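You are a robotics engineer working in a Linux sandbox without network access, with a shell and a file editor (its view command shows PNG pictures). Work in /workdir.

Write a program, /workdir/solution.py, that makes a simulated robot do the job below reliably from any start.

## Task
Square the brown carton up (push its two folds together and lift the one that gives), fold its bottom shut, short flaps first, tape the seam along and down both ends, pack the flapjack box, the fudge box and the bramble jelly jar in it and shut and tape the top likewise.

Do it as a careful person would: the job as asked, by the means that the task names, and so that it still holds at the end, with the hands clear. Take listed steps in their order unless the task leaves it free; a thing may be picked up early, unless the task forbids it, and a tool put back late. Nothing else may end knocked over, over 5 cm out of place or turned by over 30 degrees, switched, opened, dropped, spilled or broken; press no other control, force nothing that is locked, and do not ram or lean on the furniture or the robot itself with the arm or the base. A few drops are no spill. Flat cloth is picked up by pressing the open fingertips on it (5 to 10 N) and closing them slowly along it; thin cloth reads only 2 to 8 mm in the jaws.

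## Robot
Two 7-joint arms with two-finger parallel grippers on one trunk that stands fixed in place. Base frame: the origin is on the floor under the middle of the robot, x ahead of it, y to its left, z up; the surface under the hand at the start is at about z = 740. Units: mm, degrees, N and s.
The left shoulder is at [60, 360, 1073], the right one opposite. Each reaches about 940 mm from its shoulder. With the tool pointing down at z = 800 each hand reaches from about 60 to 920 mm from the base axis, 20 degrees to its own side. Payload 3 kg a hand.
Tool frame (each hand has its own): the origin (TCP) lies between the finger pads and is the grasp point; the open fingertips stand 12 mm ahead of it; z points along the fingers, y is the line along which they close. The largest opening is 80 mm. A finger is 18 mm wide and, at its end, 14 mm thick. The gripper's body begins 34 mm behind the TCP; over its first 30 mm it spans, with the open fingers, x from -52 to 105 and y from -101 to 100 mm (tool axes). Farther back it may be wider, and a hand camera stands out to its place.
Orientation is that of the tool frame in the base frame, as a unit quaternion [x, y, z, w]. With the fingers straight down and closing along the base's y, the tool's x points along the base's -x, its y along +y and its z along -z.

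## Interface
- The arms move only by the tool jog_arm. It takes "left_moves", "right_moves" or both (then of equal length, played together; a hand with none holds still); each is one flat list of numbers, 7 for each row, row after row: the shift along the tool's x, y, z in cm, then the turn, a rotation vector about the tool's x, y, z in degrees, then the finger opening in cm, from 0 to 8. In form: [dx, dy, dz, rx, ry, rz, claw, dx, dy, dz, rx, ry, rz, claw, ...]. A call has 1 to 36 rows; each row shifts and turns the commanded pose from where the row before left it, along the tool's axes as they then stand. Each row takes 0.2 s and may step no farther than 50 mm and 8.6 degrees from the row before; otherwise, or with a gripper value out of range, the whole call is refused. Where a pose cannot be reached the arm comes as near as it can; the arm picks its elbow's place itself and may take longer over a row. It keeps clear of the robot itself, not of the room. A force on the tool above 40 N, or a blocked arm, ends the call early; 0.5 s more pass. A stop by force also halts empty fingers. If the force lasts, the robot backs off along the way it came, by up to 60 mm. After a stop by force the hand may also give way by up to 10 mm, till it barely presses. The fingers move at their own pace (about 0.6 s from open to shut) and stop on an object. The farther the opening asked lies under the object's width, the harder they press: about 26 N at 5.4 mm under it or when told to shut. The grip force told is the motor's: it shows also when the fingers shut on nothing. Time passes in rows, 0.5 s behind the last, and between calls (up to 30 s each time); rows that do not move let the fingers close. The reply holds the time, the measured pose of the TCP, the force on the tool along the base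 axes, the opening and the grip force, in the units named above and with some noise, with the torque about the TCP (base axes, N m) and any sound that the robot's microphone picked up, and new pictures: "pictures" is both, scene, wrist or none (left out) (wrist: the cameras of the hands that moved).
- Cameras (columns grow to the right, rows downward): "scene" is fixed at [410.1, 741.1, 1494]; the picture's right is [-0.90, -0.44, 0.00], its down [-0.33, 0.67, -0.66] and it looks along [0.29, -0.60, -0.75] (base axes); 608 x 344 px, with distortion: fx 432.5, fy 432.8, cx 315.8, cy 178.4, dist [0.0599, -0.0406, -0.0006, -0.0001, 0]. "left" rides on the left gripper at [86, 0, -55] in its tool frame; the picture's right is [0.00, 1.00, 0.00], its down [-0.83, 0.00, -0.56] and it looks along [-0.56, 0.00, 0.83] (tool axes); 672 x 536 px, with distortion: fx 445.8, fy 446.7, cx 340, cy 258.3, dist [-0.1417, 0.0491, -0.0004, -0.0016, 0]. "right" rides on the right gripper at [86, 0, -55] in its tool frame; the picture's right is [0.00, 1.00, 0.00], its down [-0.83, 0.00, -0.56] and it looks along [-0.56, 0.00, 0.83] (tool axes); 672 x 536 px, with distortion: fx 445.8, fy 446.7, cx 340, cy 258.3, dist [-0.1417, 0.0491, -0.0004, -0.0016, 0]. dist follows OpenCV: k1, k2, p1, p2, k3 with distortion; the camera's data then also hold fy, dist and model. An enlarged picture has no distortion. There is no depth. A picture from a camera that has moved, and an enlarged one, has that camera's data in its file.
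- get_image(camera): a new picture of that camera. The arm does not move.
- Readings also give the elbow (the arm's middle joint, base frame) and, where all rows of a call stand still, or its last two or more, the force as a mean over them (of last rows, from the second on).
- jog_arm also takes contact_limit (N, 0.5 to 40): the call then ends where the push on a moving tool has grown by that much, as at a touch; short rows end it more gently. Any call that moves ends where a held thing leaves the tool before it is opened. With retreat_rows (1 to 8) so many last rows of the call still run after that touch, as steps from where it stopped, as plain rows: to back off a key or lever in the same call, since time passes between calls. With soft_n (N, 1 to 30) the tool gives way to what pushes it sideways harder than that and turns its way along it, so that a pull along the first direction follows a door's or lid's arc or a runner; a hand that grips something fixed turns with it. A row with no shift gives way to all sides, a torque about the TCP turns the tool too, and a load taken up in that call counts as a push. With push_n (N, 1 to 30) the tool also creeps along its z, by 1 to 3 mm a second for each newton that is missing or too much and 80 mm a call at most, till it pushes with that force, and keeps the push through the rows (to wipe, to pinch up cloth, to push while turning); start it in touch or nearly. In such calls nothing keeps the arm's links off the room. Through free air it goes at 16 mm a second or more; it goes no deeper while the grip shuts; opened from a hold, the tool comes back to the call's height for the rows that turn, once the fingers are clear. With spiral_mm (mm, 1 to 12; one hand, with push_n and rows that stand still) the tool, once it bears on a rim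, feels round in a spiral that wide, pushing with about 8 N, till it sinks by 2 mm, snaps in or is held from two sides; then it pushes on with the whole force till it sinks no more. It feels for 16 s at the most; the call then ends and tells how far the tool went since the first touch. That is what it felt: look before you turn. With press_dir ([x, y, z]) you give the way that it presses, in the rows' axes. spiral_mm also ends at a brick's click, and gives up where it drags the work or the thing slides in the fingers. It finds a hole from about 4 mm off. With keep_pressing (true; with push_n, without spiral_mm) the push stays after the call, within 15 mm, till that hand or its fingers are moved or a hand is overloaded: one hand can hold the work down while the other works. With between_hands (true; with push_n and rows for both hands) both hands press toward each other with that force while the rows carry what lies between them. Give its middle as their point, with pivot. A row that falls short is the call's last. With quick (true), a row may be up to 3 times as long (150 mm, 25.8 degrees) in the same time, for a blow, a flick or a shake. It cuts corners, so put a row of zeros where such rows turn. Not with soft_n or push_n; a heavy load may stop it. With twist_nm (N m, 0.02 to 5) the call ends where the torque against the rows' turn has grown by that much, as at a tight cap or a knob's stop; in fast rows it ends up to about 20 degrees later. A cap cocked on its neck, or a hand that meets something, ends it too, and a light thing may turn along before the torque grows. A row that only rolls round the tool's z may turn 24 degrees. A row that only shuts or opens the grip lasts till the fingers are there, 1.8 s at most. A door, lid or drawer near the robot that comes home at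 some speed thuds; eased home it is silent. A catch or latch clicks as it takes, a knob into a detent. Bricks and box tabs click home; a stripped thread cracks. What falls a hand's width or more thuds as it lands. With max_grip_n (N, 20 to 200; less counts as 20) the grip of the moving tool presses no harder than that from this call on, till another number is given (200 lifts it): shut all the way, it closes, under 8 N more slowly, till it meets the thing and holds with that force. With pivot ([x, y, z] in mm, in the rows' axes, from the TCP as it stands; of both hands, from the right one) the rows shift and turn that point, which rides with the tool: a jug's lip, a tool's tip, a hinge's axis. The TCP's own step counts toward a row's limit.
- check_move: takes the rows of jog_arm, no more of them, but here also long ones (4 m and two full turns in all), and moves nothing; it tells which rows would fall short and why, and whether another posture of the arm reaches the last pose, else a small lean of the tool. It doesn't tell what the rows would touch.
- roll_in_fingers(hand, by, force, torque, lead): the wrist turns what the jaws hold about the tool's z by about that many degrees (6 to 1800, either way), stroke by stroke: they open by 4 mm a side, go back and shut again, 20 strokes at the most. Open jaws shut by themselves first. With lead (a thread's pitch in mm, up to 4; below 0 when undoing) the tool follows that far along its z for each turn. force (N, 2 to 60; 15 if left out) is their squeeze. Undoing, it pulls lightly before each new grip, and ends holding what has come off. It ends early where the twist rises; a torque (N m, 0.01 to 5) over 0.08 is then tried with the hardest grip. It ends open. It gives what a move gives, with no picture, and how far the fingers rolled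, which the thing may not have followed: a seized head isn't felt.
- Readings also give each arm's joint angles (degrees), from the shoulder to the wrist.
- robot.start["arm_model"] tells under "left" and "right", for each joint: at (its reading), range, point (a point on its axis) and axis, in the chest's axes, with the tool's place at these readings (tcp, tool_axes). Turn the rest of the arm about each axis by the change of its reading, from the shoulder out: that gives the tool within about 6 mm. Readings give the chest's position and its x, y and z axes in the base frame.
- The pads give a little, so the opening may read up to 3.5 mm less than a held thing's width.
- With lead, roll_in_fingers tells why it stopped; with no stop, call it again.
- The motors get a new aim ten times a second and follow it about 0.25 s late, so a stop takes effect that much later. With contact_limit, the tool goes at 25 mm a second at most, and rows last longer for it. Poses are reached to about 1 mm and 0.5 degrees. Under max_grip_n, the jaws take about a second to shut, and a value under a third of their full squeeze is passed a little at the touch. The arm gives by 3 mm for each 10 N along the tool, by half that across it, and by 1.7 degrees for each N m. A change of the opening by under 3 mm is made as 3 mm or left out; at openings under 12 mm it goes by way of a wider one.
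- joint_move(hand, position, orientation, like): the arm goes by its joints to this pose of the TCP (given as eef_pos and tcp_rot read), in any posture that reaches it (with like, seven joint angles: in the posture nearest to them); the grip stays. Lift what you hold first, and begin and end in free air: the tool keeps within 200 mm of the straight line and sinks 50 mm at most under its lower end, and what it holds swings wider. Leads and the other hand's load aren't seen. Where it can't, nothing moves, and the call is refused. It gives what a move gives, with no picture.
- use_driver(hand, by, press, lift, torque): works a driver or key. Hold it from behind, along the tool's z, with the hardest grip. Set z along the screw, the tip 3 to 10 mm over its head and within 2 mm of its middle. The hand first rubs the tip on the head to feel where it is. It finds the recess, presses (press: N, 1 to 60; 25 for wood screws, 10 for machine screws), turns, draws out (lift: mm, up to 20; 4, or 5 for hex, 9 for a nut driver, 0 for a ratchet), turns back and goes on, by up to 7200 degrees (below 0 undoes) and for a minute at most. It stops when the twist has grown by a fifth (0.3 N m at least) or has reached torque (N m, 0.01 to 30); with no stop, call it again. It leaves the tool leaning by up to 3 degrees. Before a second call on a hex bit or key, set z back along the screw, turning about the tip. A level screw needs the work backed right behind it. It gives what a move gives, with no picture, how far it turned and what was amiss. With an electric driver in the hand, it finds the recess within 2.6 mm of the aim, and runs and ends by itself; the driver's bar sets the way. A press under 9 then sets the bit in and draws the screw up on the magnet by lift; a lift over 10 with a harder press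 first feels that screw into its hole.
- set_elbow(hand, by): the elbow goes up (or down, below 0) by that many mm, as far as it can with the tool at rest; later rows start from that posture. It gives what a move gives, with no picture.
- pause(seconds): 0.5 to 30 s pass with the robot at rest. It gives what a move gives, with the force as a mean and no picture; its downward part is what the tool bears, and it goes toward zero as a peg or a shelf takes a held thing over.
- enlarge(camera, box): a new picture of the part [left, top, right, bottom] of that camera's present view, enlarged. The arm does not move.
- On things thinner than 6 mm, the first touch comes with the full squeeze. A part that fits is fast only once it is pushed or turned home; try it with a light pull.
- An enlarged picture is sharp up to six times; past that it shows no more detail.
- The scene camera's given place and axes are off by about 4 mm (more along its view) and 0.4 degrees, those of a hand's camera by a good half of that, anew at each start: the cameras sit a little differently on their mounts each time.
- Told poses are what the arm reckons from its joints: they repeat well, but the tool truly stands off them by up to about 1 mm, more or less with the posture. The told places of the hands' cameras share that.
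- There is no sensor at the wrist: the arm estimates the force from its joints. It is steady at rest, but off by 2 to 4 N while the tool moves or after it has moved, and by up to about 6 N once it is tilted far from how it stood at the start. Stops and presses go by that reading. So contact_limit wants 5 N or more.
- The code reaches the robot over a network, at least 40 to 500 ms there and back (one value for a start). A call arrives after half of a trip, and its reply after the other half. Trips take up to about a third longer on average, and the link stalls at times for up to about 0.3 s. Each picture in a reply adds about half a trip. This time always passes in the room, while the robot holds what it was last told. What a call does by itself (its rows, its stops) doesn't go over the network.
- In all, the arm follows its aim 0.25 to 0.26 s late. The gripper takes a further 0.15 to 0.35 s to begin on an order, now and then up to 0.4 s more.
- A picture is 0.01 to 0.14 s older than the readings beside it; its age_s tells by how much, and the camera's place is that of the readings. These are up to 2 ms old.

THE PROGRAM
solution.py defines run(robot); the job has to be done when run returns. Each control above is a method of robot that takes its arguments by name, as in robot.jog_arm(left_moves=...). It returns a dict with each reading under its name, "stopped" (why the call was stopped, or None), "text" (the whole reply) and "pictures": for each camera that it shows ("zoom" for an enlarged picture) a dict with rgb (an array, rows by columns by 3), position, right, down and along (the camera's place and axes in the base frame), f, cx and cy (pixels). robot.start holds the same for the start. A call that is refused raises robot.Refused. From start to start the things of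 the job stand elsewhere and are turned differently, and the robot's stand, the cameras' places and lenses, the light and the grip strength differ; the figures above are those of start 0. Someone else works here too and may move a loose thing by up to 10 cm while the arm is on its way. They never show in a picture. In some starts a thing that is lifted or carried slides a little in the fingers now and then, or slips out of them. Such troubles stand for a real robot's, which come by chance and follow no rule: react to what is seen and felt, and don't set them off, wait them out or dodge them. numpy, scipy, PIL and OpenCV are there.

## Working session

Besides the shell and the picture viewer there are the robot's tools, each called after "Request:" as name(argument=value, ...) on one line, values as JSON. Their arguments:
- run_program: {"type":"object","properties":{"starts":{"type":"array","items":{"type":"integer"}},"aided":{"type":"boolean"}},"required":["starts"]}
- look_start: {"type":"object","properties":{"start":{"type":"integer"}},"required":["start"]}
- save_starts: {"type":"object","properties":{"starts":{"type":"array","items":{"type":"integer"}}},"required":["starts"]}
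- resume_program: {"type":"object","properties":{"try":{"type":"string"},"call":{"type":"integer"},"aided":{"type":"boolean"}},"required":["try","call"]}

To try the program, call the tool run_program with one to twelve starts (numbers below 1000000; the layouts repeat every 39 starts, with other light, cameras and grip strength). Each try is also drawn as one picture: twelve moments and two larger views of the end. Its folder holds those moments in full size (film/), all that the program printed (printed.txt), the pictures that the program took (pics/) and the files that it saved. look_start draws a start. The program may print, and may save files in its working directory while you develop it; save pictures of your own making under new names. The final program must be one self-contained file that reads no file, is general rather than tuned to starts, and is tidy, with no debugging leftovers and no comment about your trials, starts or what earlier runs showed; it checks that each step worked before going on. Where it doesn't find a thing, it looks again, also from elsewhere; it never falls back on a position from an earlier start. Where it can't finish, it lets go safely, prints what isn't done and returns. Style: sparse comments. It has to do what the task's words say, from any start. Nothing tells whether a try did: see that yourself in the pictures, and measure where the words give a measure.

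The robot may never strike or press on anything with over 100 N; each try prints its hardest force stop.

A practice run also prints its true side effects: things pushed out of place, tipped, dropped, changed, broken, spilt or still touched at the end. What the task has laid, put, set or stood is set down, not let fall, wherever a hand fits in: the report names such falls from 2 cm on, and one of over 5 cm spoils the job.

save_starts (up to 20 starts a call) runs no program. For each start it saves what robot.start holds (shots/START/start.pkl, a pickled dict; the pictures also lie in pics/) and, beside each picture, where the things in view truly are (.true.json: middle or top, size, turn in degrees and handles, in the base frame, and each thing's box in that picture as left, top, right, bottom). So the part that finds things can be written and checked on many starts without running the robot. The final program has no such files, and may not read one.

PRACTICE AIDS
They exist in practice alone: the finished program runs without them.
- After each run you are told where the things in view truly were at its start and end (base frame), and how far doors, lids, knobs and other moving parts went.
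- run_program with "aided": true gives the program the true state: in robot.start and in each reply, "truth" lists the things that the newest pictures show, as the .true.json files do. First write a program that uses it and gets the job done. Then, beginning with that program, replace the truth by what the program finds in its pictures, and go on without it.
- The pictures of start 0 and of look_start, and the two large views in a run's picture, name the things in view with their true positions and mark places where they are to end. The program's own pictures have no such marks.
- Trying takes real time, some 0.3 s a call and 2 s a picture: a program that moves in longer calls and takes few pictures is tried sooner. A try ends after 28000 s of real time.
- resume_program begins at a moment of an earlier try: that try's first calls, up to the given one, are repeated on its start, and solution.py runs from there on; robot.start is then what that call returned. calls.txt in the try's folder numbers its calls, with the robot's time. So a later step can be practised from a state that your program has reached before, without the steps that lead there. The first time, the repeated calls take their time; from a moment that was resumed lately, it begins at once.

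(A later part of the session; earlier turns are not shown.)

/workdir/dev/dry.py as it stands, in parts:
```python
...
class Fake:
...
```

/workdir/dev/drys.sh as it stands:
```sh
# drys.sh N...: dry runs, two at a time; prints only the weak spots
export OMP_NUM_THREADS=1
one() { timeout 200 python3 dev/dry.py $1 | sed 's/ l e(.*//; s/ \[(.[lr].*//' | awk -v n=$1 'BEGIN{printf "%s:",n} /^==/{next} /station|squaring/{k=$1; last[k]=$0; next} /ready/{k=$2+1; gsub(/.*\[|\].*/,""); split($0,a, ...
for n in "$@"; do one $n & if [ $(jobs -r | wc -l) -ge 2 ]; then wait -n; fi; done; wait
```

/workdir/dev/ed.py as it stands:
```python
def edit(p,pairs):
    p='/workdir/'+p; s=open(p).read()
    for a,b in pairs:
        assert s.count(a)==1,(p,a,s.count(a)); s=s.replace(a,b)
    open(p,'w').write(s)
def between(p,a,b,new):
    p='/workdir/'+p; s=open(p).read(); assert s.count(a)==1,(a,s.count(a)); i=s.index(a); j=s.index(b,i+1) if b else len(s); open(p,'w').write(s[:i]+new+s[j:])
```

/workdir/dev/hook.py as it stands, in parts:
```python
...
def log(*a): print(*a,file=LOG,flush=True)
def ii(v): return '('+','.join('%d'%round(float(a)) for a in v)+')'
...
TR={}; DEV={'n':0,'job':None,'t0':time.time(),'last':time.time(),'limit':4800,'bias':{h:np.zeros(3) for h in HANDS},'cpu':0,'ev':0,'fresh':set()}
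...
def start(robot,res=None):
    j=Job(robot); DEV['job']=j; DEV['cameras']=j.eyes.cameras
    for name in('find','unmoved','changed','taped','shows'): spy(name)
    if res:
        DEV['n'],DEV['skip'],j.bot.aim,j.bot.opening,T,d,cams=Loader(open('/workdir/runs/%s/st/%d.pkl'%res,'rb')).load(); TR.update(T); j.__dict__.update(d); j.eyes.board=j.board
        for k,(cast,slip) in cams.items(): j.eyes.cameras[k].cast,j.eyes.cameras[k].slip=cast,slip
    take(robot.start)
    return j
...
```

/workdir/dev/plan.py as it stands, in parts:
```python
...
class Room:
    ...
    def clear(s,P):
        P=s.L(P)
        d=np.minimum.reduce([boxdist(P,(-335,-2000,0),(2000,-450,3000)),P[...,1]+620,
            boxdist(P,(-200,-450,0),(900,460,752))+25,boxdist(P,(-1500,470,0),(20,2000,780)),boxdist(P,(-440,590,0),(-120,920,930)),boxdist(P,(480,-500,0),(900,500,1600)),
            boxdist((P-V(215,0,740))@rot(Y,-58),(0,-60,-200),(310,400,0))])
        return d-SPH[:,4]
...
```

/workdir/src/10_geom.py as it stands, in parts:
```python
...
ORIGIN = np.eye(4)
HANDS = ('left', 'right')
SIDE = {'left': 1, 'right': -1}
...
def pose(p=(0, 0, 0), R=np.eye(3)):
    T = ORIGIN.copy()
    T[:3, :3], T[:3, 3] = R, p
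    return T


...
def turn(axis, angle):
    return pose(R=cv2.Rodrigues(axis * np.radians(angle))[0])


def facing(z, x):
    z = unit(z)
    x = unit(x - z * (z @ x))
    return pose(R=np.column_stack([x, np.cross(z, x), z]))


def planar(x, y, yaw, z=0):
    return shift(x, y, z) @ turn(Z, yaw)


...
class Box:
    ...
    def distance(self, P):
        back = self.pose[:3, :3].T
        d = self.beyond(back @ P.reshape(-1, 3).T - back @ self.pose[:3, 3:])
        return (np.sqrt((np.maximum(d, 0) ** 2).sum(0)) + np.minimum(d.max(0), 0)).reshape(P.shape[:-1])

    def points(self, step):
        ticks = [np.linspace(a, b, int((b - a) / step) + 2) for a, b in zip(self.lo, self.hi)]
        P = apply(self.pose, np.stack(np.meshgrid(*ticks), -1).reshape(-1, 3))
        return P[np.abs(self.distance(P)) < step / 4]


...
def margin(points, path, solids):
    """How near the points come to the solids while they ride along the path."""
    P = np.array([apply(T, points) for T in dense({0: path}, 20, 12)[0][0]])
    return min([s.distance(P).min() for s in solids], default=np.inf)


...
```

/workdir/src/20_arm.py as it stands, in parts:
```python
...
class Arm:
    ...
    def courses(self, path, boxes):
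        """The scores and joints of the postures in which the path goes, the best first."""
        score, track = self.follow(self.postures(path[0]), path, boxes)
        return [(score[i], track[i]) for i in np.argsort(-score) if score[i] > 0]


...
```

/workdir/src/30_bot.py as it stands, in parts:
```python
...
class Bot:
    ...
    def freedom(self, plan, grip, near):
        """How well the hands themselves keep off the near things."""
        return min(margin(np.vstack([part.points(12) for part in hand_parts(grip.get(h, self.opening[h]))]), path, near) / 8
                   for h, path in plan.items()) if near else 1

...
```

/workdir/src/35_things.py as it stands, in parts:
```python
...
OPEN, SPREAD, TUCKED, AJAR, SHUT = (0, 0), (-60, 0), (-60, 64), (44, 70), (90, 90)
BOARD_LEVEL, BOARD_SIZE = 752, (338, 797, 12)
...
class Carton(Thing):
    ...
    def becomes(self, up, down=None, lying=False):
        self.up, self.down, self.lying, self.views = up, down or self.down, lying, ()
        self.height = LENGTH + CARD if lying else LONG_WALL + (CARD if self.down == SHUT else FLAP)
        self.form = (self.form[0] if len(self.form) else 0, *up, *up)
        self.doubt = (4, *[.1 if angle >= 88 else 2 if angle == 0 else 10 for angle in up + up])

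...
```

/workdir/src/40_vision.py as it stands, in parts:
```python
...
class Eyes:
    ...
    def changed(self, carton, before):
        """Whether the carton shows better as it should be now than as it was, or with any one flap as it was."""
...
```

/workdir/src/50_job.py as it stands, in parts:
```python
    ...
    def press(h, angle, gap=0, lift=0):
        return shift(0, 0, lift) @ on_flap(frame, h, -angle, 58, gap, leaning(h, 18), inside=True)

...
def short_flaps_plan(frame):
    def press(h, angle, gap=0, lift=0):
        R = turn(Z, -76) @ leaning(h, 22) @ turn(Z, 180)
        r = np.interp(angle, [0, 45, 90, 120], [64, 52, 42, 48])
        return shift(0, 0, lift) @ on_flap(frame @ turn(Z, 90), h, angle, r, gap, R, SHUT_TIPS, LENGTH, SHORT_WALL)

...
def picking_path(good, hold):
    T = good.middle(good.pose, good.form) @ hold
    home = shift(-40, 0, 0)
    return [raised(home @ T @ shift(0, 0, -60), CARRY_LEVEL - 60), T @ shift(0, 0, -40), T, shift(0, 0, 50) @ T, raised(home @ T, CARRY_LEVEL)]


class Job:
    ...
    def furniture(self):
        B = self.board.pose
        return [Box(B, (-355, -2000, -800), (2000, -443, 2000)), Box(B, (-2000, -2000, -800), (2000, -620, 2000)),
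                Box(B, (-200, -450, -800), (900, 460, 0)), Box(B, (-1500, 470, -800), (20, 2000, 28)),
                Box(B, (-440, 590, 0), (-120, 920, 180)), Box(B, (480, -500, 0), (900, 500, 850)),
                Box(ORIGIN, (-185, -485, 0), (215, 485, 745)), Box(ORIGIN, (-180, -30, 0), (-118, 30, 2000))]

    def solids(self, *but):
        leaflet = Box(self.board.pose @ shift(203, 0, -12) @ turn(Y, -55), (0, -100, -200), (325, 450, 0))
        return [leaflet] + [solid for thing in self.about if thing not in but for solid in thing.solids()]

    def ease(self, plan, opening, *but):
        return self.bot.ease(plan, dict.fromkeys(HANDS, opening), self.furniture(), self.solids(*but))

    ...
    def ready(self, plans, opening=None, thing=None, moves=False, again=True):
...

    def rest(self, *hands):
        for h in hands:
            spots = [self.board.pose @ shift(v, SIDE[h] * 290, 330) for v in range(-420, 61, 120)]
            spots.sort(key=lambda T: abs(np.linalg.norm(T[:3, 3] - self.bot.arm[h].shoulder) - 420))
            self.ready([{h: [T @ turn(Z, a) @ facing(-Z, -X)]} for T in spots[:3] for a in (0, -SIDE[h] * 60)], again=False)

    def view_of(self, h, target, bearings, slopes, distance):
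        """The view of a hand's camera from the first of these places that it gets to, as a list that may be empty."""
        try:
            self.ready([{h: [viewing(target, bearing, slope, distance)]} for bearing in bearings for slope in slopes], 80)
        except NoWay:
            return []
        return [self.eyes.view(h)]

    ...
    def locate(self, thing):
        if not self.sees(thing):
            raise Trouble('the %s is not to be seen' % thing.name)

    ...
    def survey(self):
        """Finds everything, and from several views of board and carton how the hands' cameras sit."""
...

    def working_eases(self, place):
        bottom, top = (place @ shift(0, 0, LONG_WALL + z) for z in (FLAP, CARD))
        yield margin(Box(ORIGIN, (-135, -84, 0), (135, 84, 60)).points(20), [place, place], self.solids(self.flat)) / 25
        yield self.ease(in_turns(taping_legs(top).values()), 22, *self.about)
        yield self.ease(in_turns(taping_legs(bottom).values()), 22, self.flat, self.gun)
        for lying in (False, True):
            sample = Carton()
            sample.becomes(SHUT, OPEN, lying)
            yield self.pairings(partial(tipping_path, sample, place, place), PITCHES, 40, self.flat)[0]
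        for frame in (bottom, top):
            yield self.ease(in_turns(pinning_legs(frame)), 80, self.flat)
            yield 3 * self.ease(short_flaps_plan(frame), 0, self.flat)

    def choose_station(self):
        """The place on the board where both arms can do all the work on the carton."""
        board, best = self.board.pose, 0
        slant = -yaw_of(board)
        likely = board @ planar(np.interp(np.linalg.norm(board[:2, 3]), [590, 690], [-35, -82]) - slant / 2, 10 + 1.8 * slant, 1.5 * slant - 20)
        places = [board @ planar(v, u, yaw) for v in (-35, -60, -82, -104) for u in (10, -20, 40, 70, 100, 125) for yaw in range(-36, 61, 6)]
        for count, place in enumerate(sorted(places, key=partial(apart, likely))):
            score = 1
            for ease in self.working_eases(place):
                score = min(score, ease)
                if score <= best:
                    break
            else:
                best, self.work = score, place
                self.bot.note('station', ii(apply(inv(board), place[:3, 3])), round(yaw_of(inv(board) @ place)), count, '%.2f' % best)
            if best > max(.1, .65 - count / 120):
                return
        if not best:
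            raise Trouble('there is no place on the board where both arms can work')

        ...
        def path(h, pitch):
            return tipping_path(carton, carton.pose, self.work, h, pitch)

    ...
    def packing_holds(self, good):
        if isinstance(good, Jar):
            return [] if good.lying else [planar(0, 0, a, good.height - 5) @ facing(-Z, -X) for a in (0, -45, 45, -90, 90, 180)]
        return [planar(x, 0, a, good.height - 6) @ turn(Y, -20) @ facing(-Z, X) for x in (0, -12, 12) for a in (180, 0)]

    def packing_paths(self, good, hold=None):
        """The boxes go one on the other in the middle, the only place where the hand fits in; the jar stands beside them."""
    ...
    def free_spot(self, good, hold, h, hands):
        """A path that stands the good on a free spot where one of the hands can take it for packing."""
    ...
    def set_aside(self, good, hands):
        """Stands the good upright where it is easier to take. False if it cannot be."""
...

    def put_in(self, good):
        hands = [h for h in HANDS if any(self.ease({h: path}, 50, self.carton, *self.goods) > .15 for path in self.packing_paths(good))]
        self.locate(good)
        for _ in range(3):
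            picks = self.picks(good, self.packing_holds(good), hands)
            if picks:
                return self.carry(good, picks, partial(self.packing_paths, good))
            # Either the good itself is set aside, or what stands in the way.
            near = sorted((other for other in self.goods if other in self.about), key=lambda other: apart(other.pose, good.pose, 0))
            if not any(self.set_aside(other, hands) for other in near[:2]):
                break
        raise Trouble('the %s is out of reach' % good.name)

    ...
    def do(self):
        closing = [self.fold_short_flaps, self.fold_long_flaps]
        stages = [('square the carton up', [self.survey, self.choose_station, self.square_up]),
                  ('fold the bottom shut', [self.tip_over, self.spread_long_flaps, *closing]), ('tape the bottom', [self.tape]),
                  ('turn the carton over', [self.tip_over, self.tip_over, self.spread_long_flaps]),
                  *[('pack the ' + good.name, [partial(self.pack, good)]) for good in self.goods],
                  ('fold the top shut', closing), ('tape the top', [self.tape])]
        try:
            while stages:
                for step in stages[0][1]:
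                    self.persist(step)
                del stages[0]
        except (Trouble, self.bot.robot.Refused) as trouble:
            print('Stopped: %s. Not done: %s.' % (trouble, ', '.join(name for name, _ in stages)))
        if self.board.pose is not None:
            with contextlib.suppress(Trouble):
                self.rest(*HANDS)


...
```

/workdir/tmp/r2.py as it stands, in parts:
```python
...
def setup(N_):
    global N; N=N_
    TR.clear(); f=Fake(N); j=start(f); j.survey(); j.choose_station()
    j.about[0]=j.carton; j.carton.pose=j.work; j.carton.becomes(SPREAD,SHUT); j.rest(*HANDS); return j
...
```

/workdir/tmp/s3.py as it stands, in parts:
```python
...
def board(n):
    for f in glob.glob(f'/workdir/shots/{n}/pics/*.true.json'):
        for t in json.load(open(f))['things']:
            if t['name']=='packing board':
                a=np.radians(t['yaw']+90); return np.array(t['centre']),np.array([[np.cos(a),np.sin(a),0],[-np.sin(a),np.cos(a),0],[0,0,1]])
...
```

```bash
cd /workdir; WHY=1 timeout 200 python3 dev/dry.py 21 | sed 's/ l e(.*//' | awk '/== 11/{p=1} p' | head -40 | cut -c1-210
```

```text
== 11 pack call 190 real 17 cpu 16
    ready 3 [0.0, 0.0, 0.0, 1.0] [('l',)]
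    ready 0 [0.0] None
  WHY freedom 3.96
  WHY right 0.65 (55,55,-30,65,-25,74,-98) clear (153,58,63,76,173) slack (44,17,13,24,49) q4 (65,34,32,45,67) miss (0,0,0,0,0)
  WHY ways [('0.33', 0), ('0.63', 1), ('0.56', 1), ('0.51', 1), ('0.58', 1), ('0.52', 1), ('0.33', 1), ('0.37', 1), ('0.26', 1), ('0.22', 1)]
  WHY    now (-56,-66,52,148,47,86,-42) clear now 51 at start 77
    ready 0 [1.0] [('l',)]
    ready 0 [1.0] [('r',)]
    ready 0 [0.0] None
  WHY freedom 3.96
  WHY right 0.65 (55,55,-30,65,-25,74,-98) clear (153,58,63,76,173) slack (44,17,13,24,49) q4 (65,34,32,45,67) miss (0,0,0,0,0)
  WHY ways [('0.63', 1), ('0.51', 1), ('0.61', 1), ('0.43', 1), ('0.52', 1), ('0.49', 1), ('0.37', 1), ('0.26', 1), ('0.22', 1)]
  WHY    now (-111,-38,59,134,33,71,-25) clear now 52 at start 77
194 371s TROUBLE the arms have no way to their next move
    ready 3 [0.0, 0.0, 0.0, 1.0] [('l',)]
    ready 0 [0.0] None
  WHY freedom 3.96
  WHY right 0.65 (55,55,-30,65,-25,74,-98) clear (153,58,63,76,173) slack (44,17,13,24,49) q4 (65,34,32,45,67) miss (0,0,0,0,0)
  WHY ways [('0.63', 1), ('0.65', 1), ('0.47', 1), ('0.43', 1), ('0.52', 1), ('0.49', 1), ('0.37', 1), ('0.26', 1), ('0.22', 1)]
  WHY    now (-110,-38,57,132,33,74,-25) clear now 52 at start 77
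    ready 0 [1.0] [('l',)]
    ready 0 [1.0] [('r',)]
    ready 0 [0.0] None
  WHY freedom 3.96
  WHY right 0.65 (55,55,-30,65,-25,74,-98) clear (153,58,63,76,173) slack (44,17,13,24,49) q4 (65,34,32,45,67) miss (0,0,0,0,0)
  WHY ways [('0.63', 1), ('0.51', 1), ('0.61', 1), ('0.43', 1), ('0.52', 1), ('0.49', 1), ('0.37', 1), ('0.26', 1), ('0.22', 1)]
  WHY    now (-111,-38,59,134,33,71,-25) clear now 52 at start 77
200 379s TROUBLE the arms have no way to their next move
    ready 3 [0.0, 0.0, 0.0, 1.0] [('l',)]
    ready 0 [0.0] None
  WHY freedom 3.96
  WHY right 0.65 (55,55,-30,65,-25,74,-98) clear (153,58,63,76,173) slack (44,17,13,24,49) q4 (65,34,32,45,67) miss (0,0,0,0,0)
  WHY ways [('0.63', 1), ('0.65', 1), ('0.47', 1), ('0.43', 1), ('0.52', 1), ('0.49', 1), ('0.37', 1), ('0.26', 1), ('0.22', 1)]
  WHY    now (-110,-38,57,132,33,74,-25) clear now 52 at start 77
    ready 0 [1.0] [('l',)]
    ready 0 [1.0] [('r',)]
    ready 0 [0.0] None
  WHY freedom 3.96
  WHY right 0.65 (55,55,-30,65,-25,74,-98) clear (153,58,63,76,173) slack (44,17,13,24,49) q4 (65,34,32,45,67) miss (0,0,0,0,0)
```

```bash
cd /workdir; python3 - <<'E'
import sys; sys.path.insert(0,'dev')
from ed import *
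between('src/50_job.py',"    def rest(self","    def view_of(",'''    def rest(self, *hands):
        for h in hands:
            shoulder = self.bot.arm[h].shoulder
            x, y, _ = self.board.pose[:3, 3] - shoulder
            ahead = planar(*shoulder[:2], np.degrees(np.arctan2(y, x)), BOARD_LEVEL + 340)
            self.ready([{h: [ahead @ turn(Z, SIDE[h] * aside) @ planar(400, 0, -SIDE[h] * yaw) @ facing(-Z, -X)]}
                        for aside in (45, 30, 15, 0) for yaw in (0, 60)], again=False)

''')
edit('src/50_job.py',[
("""            yield 3 * self.ease(short_flaps_plan(frame), 0, self.flat)
""","""            yield 3 * self.ease(short_flaps_plan(frame), 0, self.flat)
        sample.becomes(SPREAD, SHUT)
        sample.pose = place
        for good, holds in zip(self.goods, picks):
            free = [self.bot.freedom({h: picking_path(good, hold)}, {h: good.size[1] + 14}, sample.solids()) for hold, h in holds]
            yield max(.25, max(free, default=1))
"""),
("def working_eases(self, place):","def working_eases(self, place, picks):"),
("for ease in self.working_eases(place):","for ease in self.working_eases(place, picks):"),
("""        board, best = self.board.pose, 0
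        slant""","""        board, best = self.board.pose, 0
        picks = [self.picks(good, self.packing_holds(good), HANDS) for good in self.goods]
        slant"""),
("10 + 1.8 * slant, 1.5 * slant - 20)","10 + 1.2 * slant, 1.4 * slant - 20)"),
("(10, -20, 40, 70, 100, 125)","(10, -20, 40, 60, 80, 100)"),
])
E
sh dev/build.sh; W=330 bash dev/drys.sh 21 23 14 22 31 38 28 16
```

```text
23: pressed slid taped[ 0.0 0.0 ] bramble[ 0.1 gap3/0 gap3/0 ] flapjack[ 0.0 0.0 ] down[ 0.0 ] bramble[ 0.0 0.0 ] taped[ 0.0 0.0 ] (337,35s) | station (-104,80,0) 42 2 0.42 squaring -75 -15 (-120,115,0) () 15 1.00 0.56
21: pressed slid taped[ 0.0 0.0 ] flapjack[ 0.0 ] flapjack[ 0.0 0.0 ] down[ 0.0 ] bramble[ 0.0 0.0 ] short[ 0.26 ] pinned[ 0.11 ] long[ gap4/0 ] taped[ 0.0 0.0 ] (338,36s) | station (-104,40,0) 42 5 0.36 squaring -75 -15 (-120,115,0) () 15 1.00 0.70
14: pressed lift[ 0.27 ] slid pinned[ 0.27 ] taped[ 0.0 0.0 ] flapjack[ 0.0 ] down[ 0.0 ] bramble[ 0.0 0.0 ] taped[ 0.0 0.0 ] (324,38s) | station (-104,40,0) 42 6 0.25 squaring -75 -48 (-120,115,0) ('right',) 15 1.00 0.27
22: pressed slid pinned[ 0.19 ] long[ gap7/0 ] taped[ 0.0 0.0 ] flapjack[ 0.0 ] fudge[ 0.0 ] bramble[ 0.0 0.0 ] taped[ 0.0 0.0 ] (323,40s) | station (-104,40,0) 48 14 0.28 squaring -75 -48 (-120,115,0) ('right',) 15 1.00 0.39
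31: pressed slid short[ gap100/2 ] taped[ 0.0 0.0 ] flapjack[ 0.0 ] fudge[ 0.0 ] bramble[ 0.0 0.0 ] bramble[ 0.0 0.0 ] taped[ 0.0 0.0 ] (339,37s) | station (-104,80,0) 42 2 0.47 squaring -75 -48 (-120,115,0) ('right',) 15 1.22 0.53
38: Stopped: the fudge box is out of reach. Not done: pack the fudge box, pack the bramble jelly jar, fold the top shut, tape the top. pressed lift[ 0.0 0.13 ] slid hold[ 0.26 ] taped[ 0.0 0.0 ] flapjack[ 0.0 0.0 ] bramble[ 0.0 ] bramble[ 0.0 0.0 ] bramble[ 0.0 0.0 ] 267 491s TROUBLE the fudge box is out of reach bramble[ 0.0 0.
28: pressed short[ 0.19 gap7/0 ] rest[ gap9/0 ] rest[ gap55/42 ] hold[ 0.16 ] short[ 0.23 gap-2/0 ] hold[ 0.21 ] down[ 0.03 ] (299,31s) | station (-60,10,0) 0 53 0.21 squaring -1 -33 (-60,10,0) ('left',) 0 1.00 1.00
16: pressed taped[ 0.0 0.0 ] rest[ gap19/2 ] (299,22s) | station (-104,10,0) -18 5 0.60 squaring -1 -33 (-104,10,0) ('left',) 0 1.00 1.00
```

```bash
cd /workdir; sed -i 's/yield max(.25, max(free, default=1))/yield max(.12, max(free, default=1))/' src/50_job.py; sh dev/build.sh; W=400 bash dev/drys.sh 38 0
cat > dev/sm.sh <<'E'
# sm.sh RUNDIR: only the oddities of a log
f=runs/$1/log.txt
awk '/^==/{step=$2" "$3; next} /ready|station|squaring/{next} /heard/&&!/thud|crack/{next}
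 / e[0-9]+ /{bad=($1=="NO"); if(match($0,/err\([^)]*\)/)){split(substr($0,RSTART+4,RLENGTH-5),e,","); if(e[1]*e[1]+e[2]*e[2]>12||e[3]*e[3]>9) bad=1} if(match($0,/moved [0-9]+/)&&substr($0,RSTART+6,RLENGTH-6)+0>27) bad=1; if(bad) print step": "$0; next}
 /^[0-9]+ [0-9]+s /&&!/TROUBLE|deeper/{next} {print step": "$0}' $f | sed "s/ l e(.*//; s/  */ /g; s/'//g; s/np.int64//g" | cut -c1-${2:-190} | head -${3:-22}; cat runs/$1/printed.txt | cut -c1-150
E
```

```text
0: rest[ gap55/4 ] (288,16s) | station (-35,10,0) -18 1 0.68 squaring 1 -15 (-35,10,0) ('left',) 0 1.00 1.00
38: Stopped: the fudge box is out of reach. Not done: pack the fudge box, pack the bramble jelly jar, fold the top shut, tape the top. pressed lift[ 0.0 0.13 ] slid hold[ 0.26 ] taped[ 0.0 0.0 ] flapjack[ 0.0 0.0 ] bramble[ 0.0 ] bramble[ 0.0 0.0 ] bramble[ 0.0 0.0 ] 267 491s TROUBLE the fudge box is out of reach bramble[ 0.0 0.0 ] bramble[ 0.0 0.0 ] bramble[ 0.0 0.0 ] 324 582s TROUBLE the fudge b
```

```bash
cd /workdir; grep station tmp/dry_start38/log.txt; cat > tmp/r3.py <<'E'
import sys; NS=[int(a) for a in sys.argv[1:]]; sys.argv=['','99']; src=open('/workdir/dev/dry.py').read().split("if __name__=='__main__'")[0]; exec(src)
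for N in NS:
    TR.clear(); f=Fake(N); j=start(f); j.survey(); picks=[j.picks(g,j.packing_holds(g),HANDS) for g in j.goods]; print(N,ii(j.board.pose[:2,3]),[[h for _,h in p] for p in picks])
    for p in ((-104,40,42),(-104,60,42),(-82,40,42),(-82,60,42),(-104,10,36),(-104,40,36)):
        print('  ',p,ii([100*e for e in j.working_eases(j.board.pose@planar(*p),picks)]))
E
python3 tmp/r3.py 38
```

```text
== 1 choose_station call 12 real 1 cpu 1
    station (-104,60,0) 42 0 0.12
38 (540,-410) [['right', 'right', 'right'], ['left', 'right', 'right'], ['right', 'right', 'right']]
   (-104, 40, 42) (248,47,23,100,100,42,99,60,99,1247,12,867)
   (-104, 60, 42) (171,47,28,100,100,49,99,68,99,1059,12,707)
   (-82, 40, 42) (274,0,63,100,100,48,99,45,99,1052,12,673)
   (-82, 60, 42) (202,0,66,100,100,54,99,49,99,894,12,519)
   (-104, 10, 36) (401,0,0,100,100,18,99,54,99,1357,12,1114)
   (-104, 40, 36) (286,0,0,100,100,48,99,72,99,1066,12,844)
```

```bash
cd /workdir; python3 - <<'E'
import sys; sys.path.insert(0,'dev')
from ed import *
between('src/50_job.py',"        sample.becomes(SPREAD, SHUT)\n","    def choose_station(","\n")
edit('src/50_job.py',[
("def working_eases(self, place, picks):","def working_eases(self, place):"),
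("for ease in self.working_eases(place, picks):","for ease in self.working_eases(place):"),
("        picks = [self.picks(good, self.packing_holds(good), HANDS) for good in self.goods]\n",""),
("(10, -20, 40, 60, 80, 100)","(10, -20, 40, 60, 80)"),
("""    def put_in(self, good):
        hands = [h for h in HANDS if any(self.ease({h: path}, 50, self.carton, *self.goods) > .15 for path in self.packing_paths(good))]
""","""    def packers(self, good):
        return [h for h in HANDS if any(self.ease({h: path}, 50, self.carton, *self.goods) > .15 for path in self.packing_paths(good))]

    def make_room(self):
        \"\"\"Goods that could not be taken from beside the spread flaps are set aside before.\"\"\"
        for good in self.goods:
            self.carton.becomes(SPREAD)
            beside = min(solid.distance(good.pose[:3, 3] + 130 * Z) for solid in self.carton.solids()) < 115
            blocked = beside and not self.picks(good, self.packing_holds(good), self.packers(good))
            self.carton.becomes(OPEN)
            if blocked:
                self.locate(good)
                self.set_aside(good, self.packers(good))

    def put_in(self, good):
        hands = self.packers(good)
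"""),
("[self.tip_over, self.tip_over, self.spread_long_flaps]","[self.tip_over, self.tip_over, self.make_room, self.spread_long_flaps]"),
])
E
sh dev/build.sh; W=330 bash dev/drys.sh 38 22 21 14
```

```text
22: pressed slid pinned[ 0.09 ] long[ gap3/0 ] taped[ 0.0 0.0 ] fudge[ 0.0 ] spread[ 0.0 0.0 ] flapjack[ 0.0 ] fudge[ 0.0 0.0 ] placed[ gap323/1 ] bramble[ 0.0 0.0 ] pinned[ 0.1 ] long[ gap4/0 ] taped[ 0.0 0.0 ] (341,38s) | station (-104,80,0) 48 7 0.43 squaring -75 -48 (-120,115,0) ('right',) 15 1.00 0.39
38: Stopped: the fudge box is out of reach. Not done: pack the fudge box, pack the bramble jelly jar, fold the top shut, tape the top. pressed lift[ 0.0 0.13 ] slid taped[ 0.0 0.0 ] flapjack[ 0.0 0.0 ] bramble[ 0.0 ] bramble[ 0.0 0.0 ] bramble[ 0.0 0.0 ] 269 490s TROUBLE the fudge box is out of reach bramble[ 0.0 0.0 ] bramble[ 
21: pressed slid taped[ 0.0 0.0 ] fudge[ 0.0 ] spread[ 0.0 0.0 ] flapjack[ 0.0 ] flapjack[ 0.0 0.0 ] fudge[ 0.0 0.0 ] fudge[ 0.0 0.0 ] bramble[ 0.0 0.0 ] taped[ 0.0 0.0 ] (377,41s) | station (-104,80,0) 42 2 0.47 squaring -75 -15 (-120,115,0) () 15 1.00 0.70
14: pressed lift[ 0.27 ] slid pinned[ 0.27 ] taped[ 0.0 0.0 ] flapjack[ 0.0 ] down[ 0.0 ] bramble[ 0.0 0.0 ] taped[ 0.0 0.0 ] (324,34s) | station (-104,40,0) 42 6 0.35 squaring -75 -48 (-120,115,0) ('right',) 15 1.00 0.27
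```

```bash
cd /workdir; grep station tmp/dry_start38/log.txt; cat > tmp/r4.py <<'E'
import sys; a=sys.argv[1:]; exec(open('/workdir/tmp/r2.py').read().split("if __name__=='__main__':\n  for")[0])
j=setup(int(a[0])); g=j.goods[int(a[1])]
for st in (OPEN,SPREAD):
    j.carton.becomes(st)
    holds=j.packing_holds(g)[:2]+[planar(0,0,a,g.height-10)@turn(Y,t)@facing(-Z,X) for t in (0,-25,-45) for a in (0,180)]
    print(' free',ii([100*j.bot.freedom({'left':picking_path(g,hd)},{'left':62},j.solids(g)) for hd in holds]))
    for h in HANDS: print(' arm',h,ii([100*max([s for s,_ in j.bot.arm[h].courses(picking_path(g,hd),j.furniture()+j.solids(g))],default=0) for hd in holds]))
    p=j.picks(g,holds,HANDS); print([h for _,h in p],j.packers(g),[j.free_spot(g,*x,j.packers(g)) is not None for x in p])
E
python3 tmp/r4.py 38 1
```

```text
== 1 choose_station call 12 real 1 cpu 1
    station (-104,60,0) 42 0 0.28
    station (-104,80,0) 48 7 0.38
 free (-461,-451,-475,-475,-451,-441,-370,-411)
 arm left (100,0,47,47,0,100,0,100)
 arm right (100,83,47,47,65,100,100,100)
[] ['left', 'right'] []
 free (-461,-451,-475,-475,-451,-441,-370,-411)
 arm left (67,0,64,64,0,43,0,26)
 arm right (67,88,64,64,76,43,100,9)
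[] ['left', 'right'] []
```

```bash
cd /workdir; python3 - <<'E'
import sys; sys.path.insert(0,'dev')
from ed import *
edit('src/50_job.py',[
("""        yield margin(Box(ORIGIN, (-135, -84, 0), (135, 84, 60)).points(20), [place, place], self.solids(self.flat)) / 25
""","""        room = margin(Box(ORIGIN, (-135, -84, 0), (135, 84, 60)).points(20), [place, place], self.solids(self.flat))
        yield max(room / 25 - 2, room / 400)
"""),
])
E
sh dev/build.sh; W=330 bash dev/drys.sh 38 22 21 31 23 28
```

```text
38: pressed lift[ 0.0 0.13 ] slid short[ 0.29 gap9/0 ] rest[ gap9/0 ] hold[ 0.23 ] taped[ 0.0 0.0 ] flapjack[ 0.0 0.0 ] down[ 0.0 ] bramble[ 0.0 0.0 ] taped[ 0.0 0.0 ] (343,33s) | station (-104,40,0) 42 6 0.23 squaring -75 -48 (-120,115,0) ('right',) 15 1.29 0.47
22: pressed slid hold[ 0.18 ] taped[ 0.0 0.0 ] fudge[ 0.0 ] spread[ 0.0 0.0 ] flapjack[ 0.0 ] fudge[ 0.0 0.0 ] fudge[ 0.0 0.0 ] bramble[ 0.0 0.0 ] taped[ 0.0 0.0 ] (364,38s) | station (-104,80,0) 42 2 0.41 squaring -75 -48 (-120,115,0) ('right',) 15 1.00 0.39
21: pressed slid taped[ 0.0 0.0 ] flapjack[ 0.0 ] flapjack[ 0.0 0.0 ] down[ 0.0 ] bramble[ 0.0 0.0 ] short[ 0.26 ] pinned[ 0.11 ] long[ gap4/0 ] taped[ 0.0 0.0 ] (338,30s) | station (-104,40,0) 42 5 0.36 squaring -75 -15 (-120,115,0) () 15 1.00 0.70
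31: pressed slid short[ gap100/2 ] taped[ 0.0 0.0 ] flapjack[ 0.0 ] fudge[ 0.0 ] bramble[ 0.0 0.0 ] bramble[ 0.0 0.0 ] taped[ 0.0 0.0 ] (339,32s) | station (-104,80,0) 42 2 0.47 squaring -75 -48 (-120,115,0) ('right',) 15 1.22 0.53
23: pressed slid pinned[ 0.09 ] long[ gap3/0 ] taped[ 0.0 0.0 ] flapjack[ 0.0 ] flapjack[ 0.0 0.0 ] placed[ gap358/13 ] down[ 0.0 ] bramble[ 0.0 0.0 ] taped[ 0.0 0.0 ] (339,27s) | station (-104,40,0) 42 5 0.40 squaring -75 -15 (-120,115,0) () 15 1.00 0.56
28: pressed short[ 0.19 gap7/0 ] rest[ gap9/0 ] rest[ gap55/42 ] hold[ 0.16 ] short[ 0.23 gap-2/0 ] hold[ 0.21 ] down[ 0.03 ] (299,28s) | station (-60,10,0) 0 53 0.21 squaring -1 -33 (-60,10,0) ('left',) 0 1.00 1.00
```

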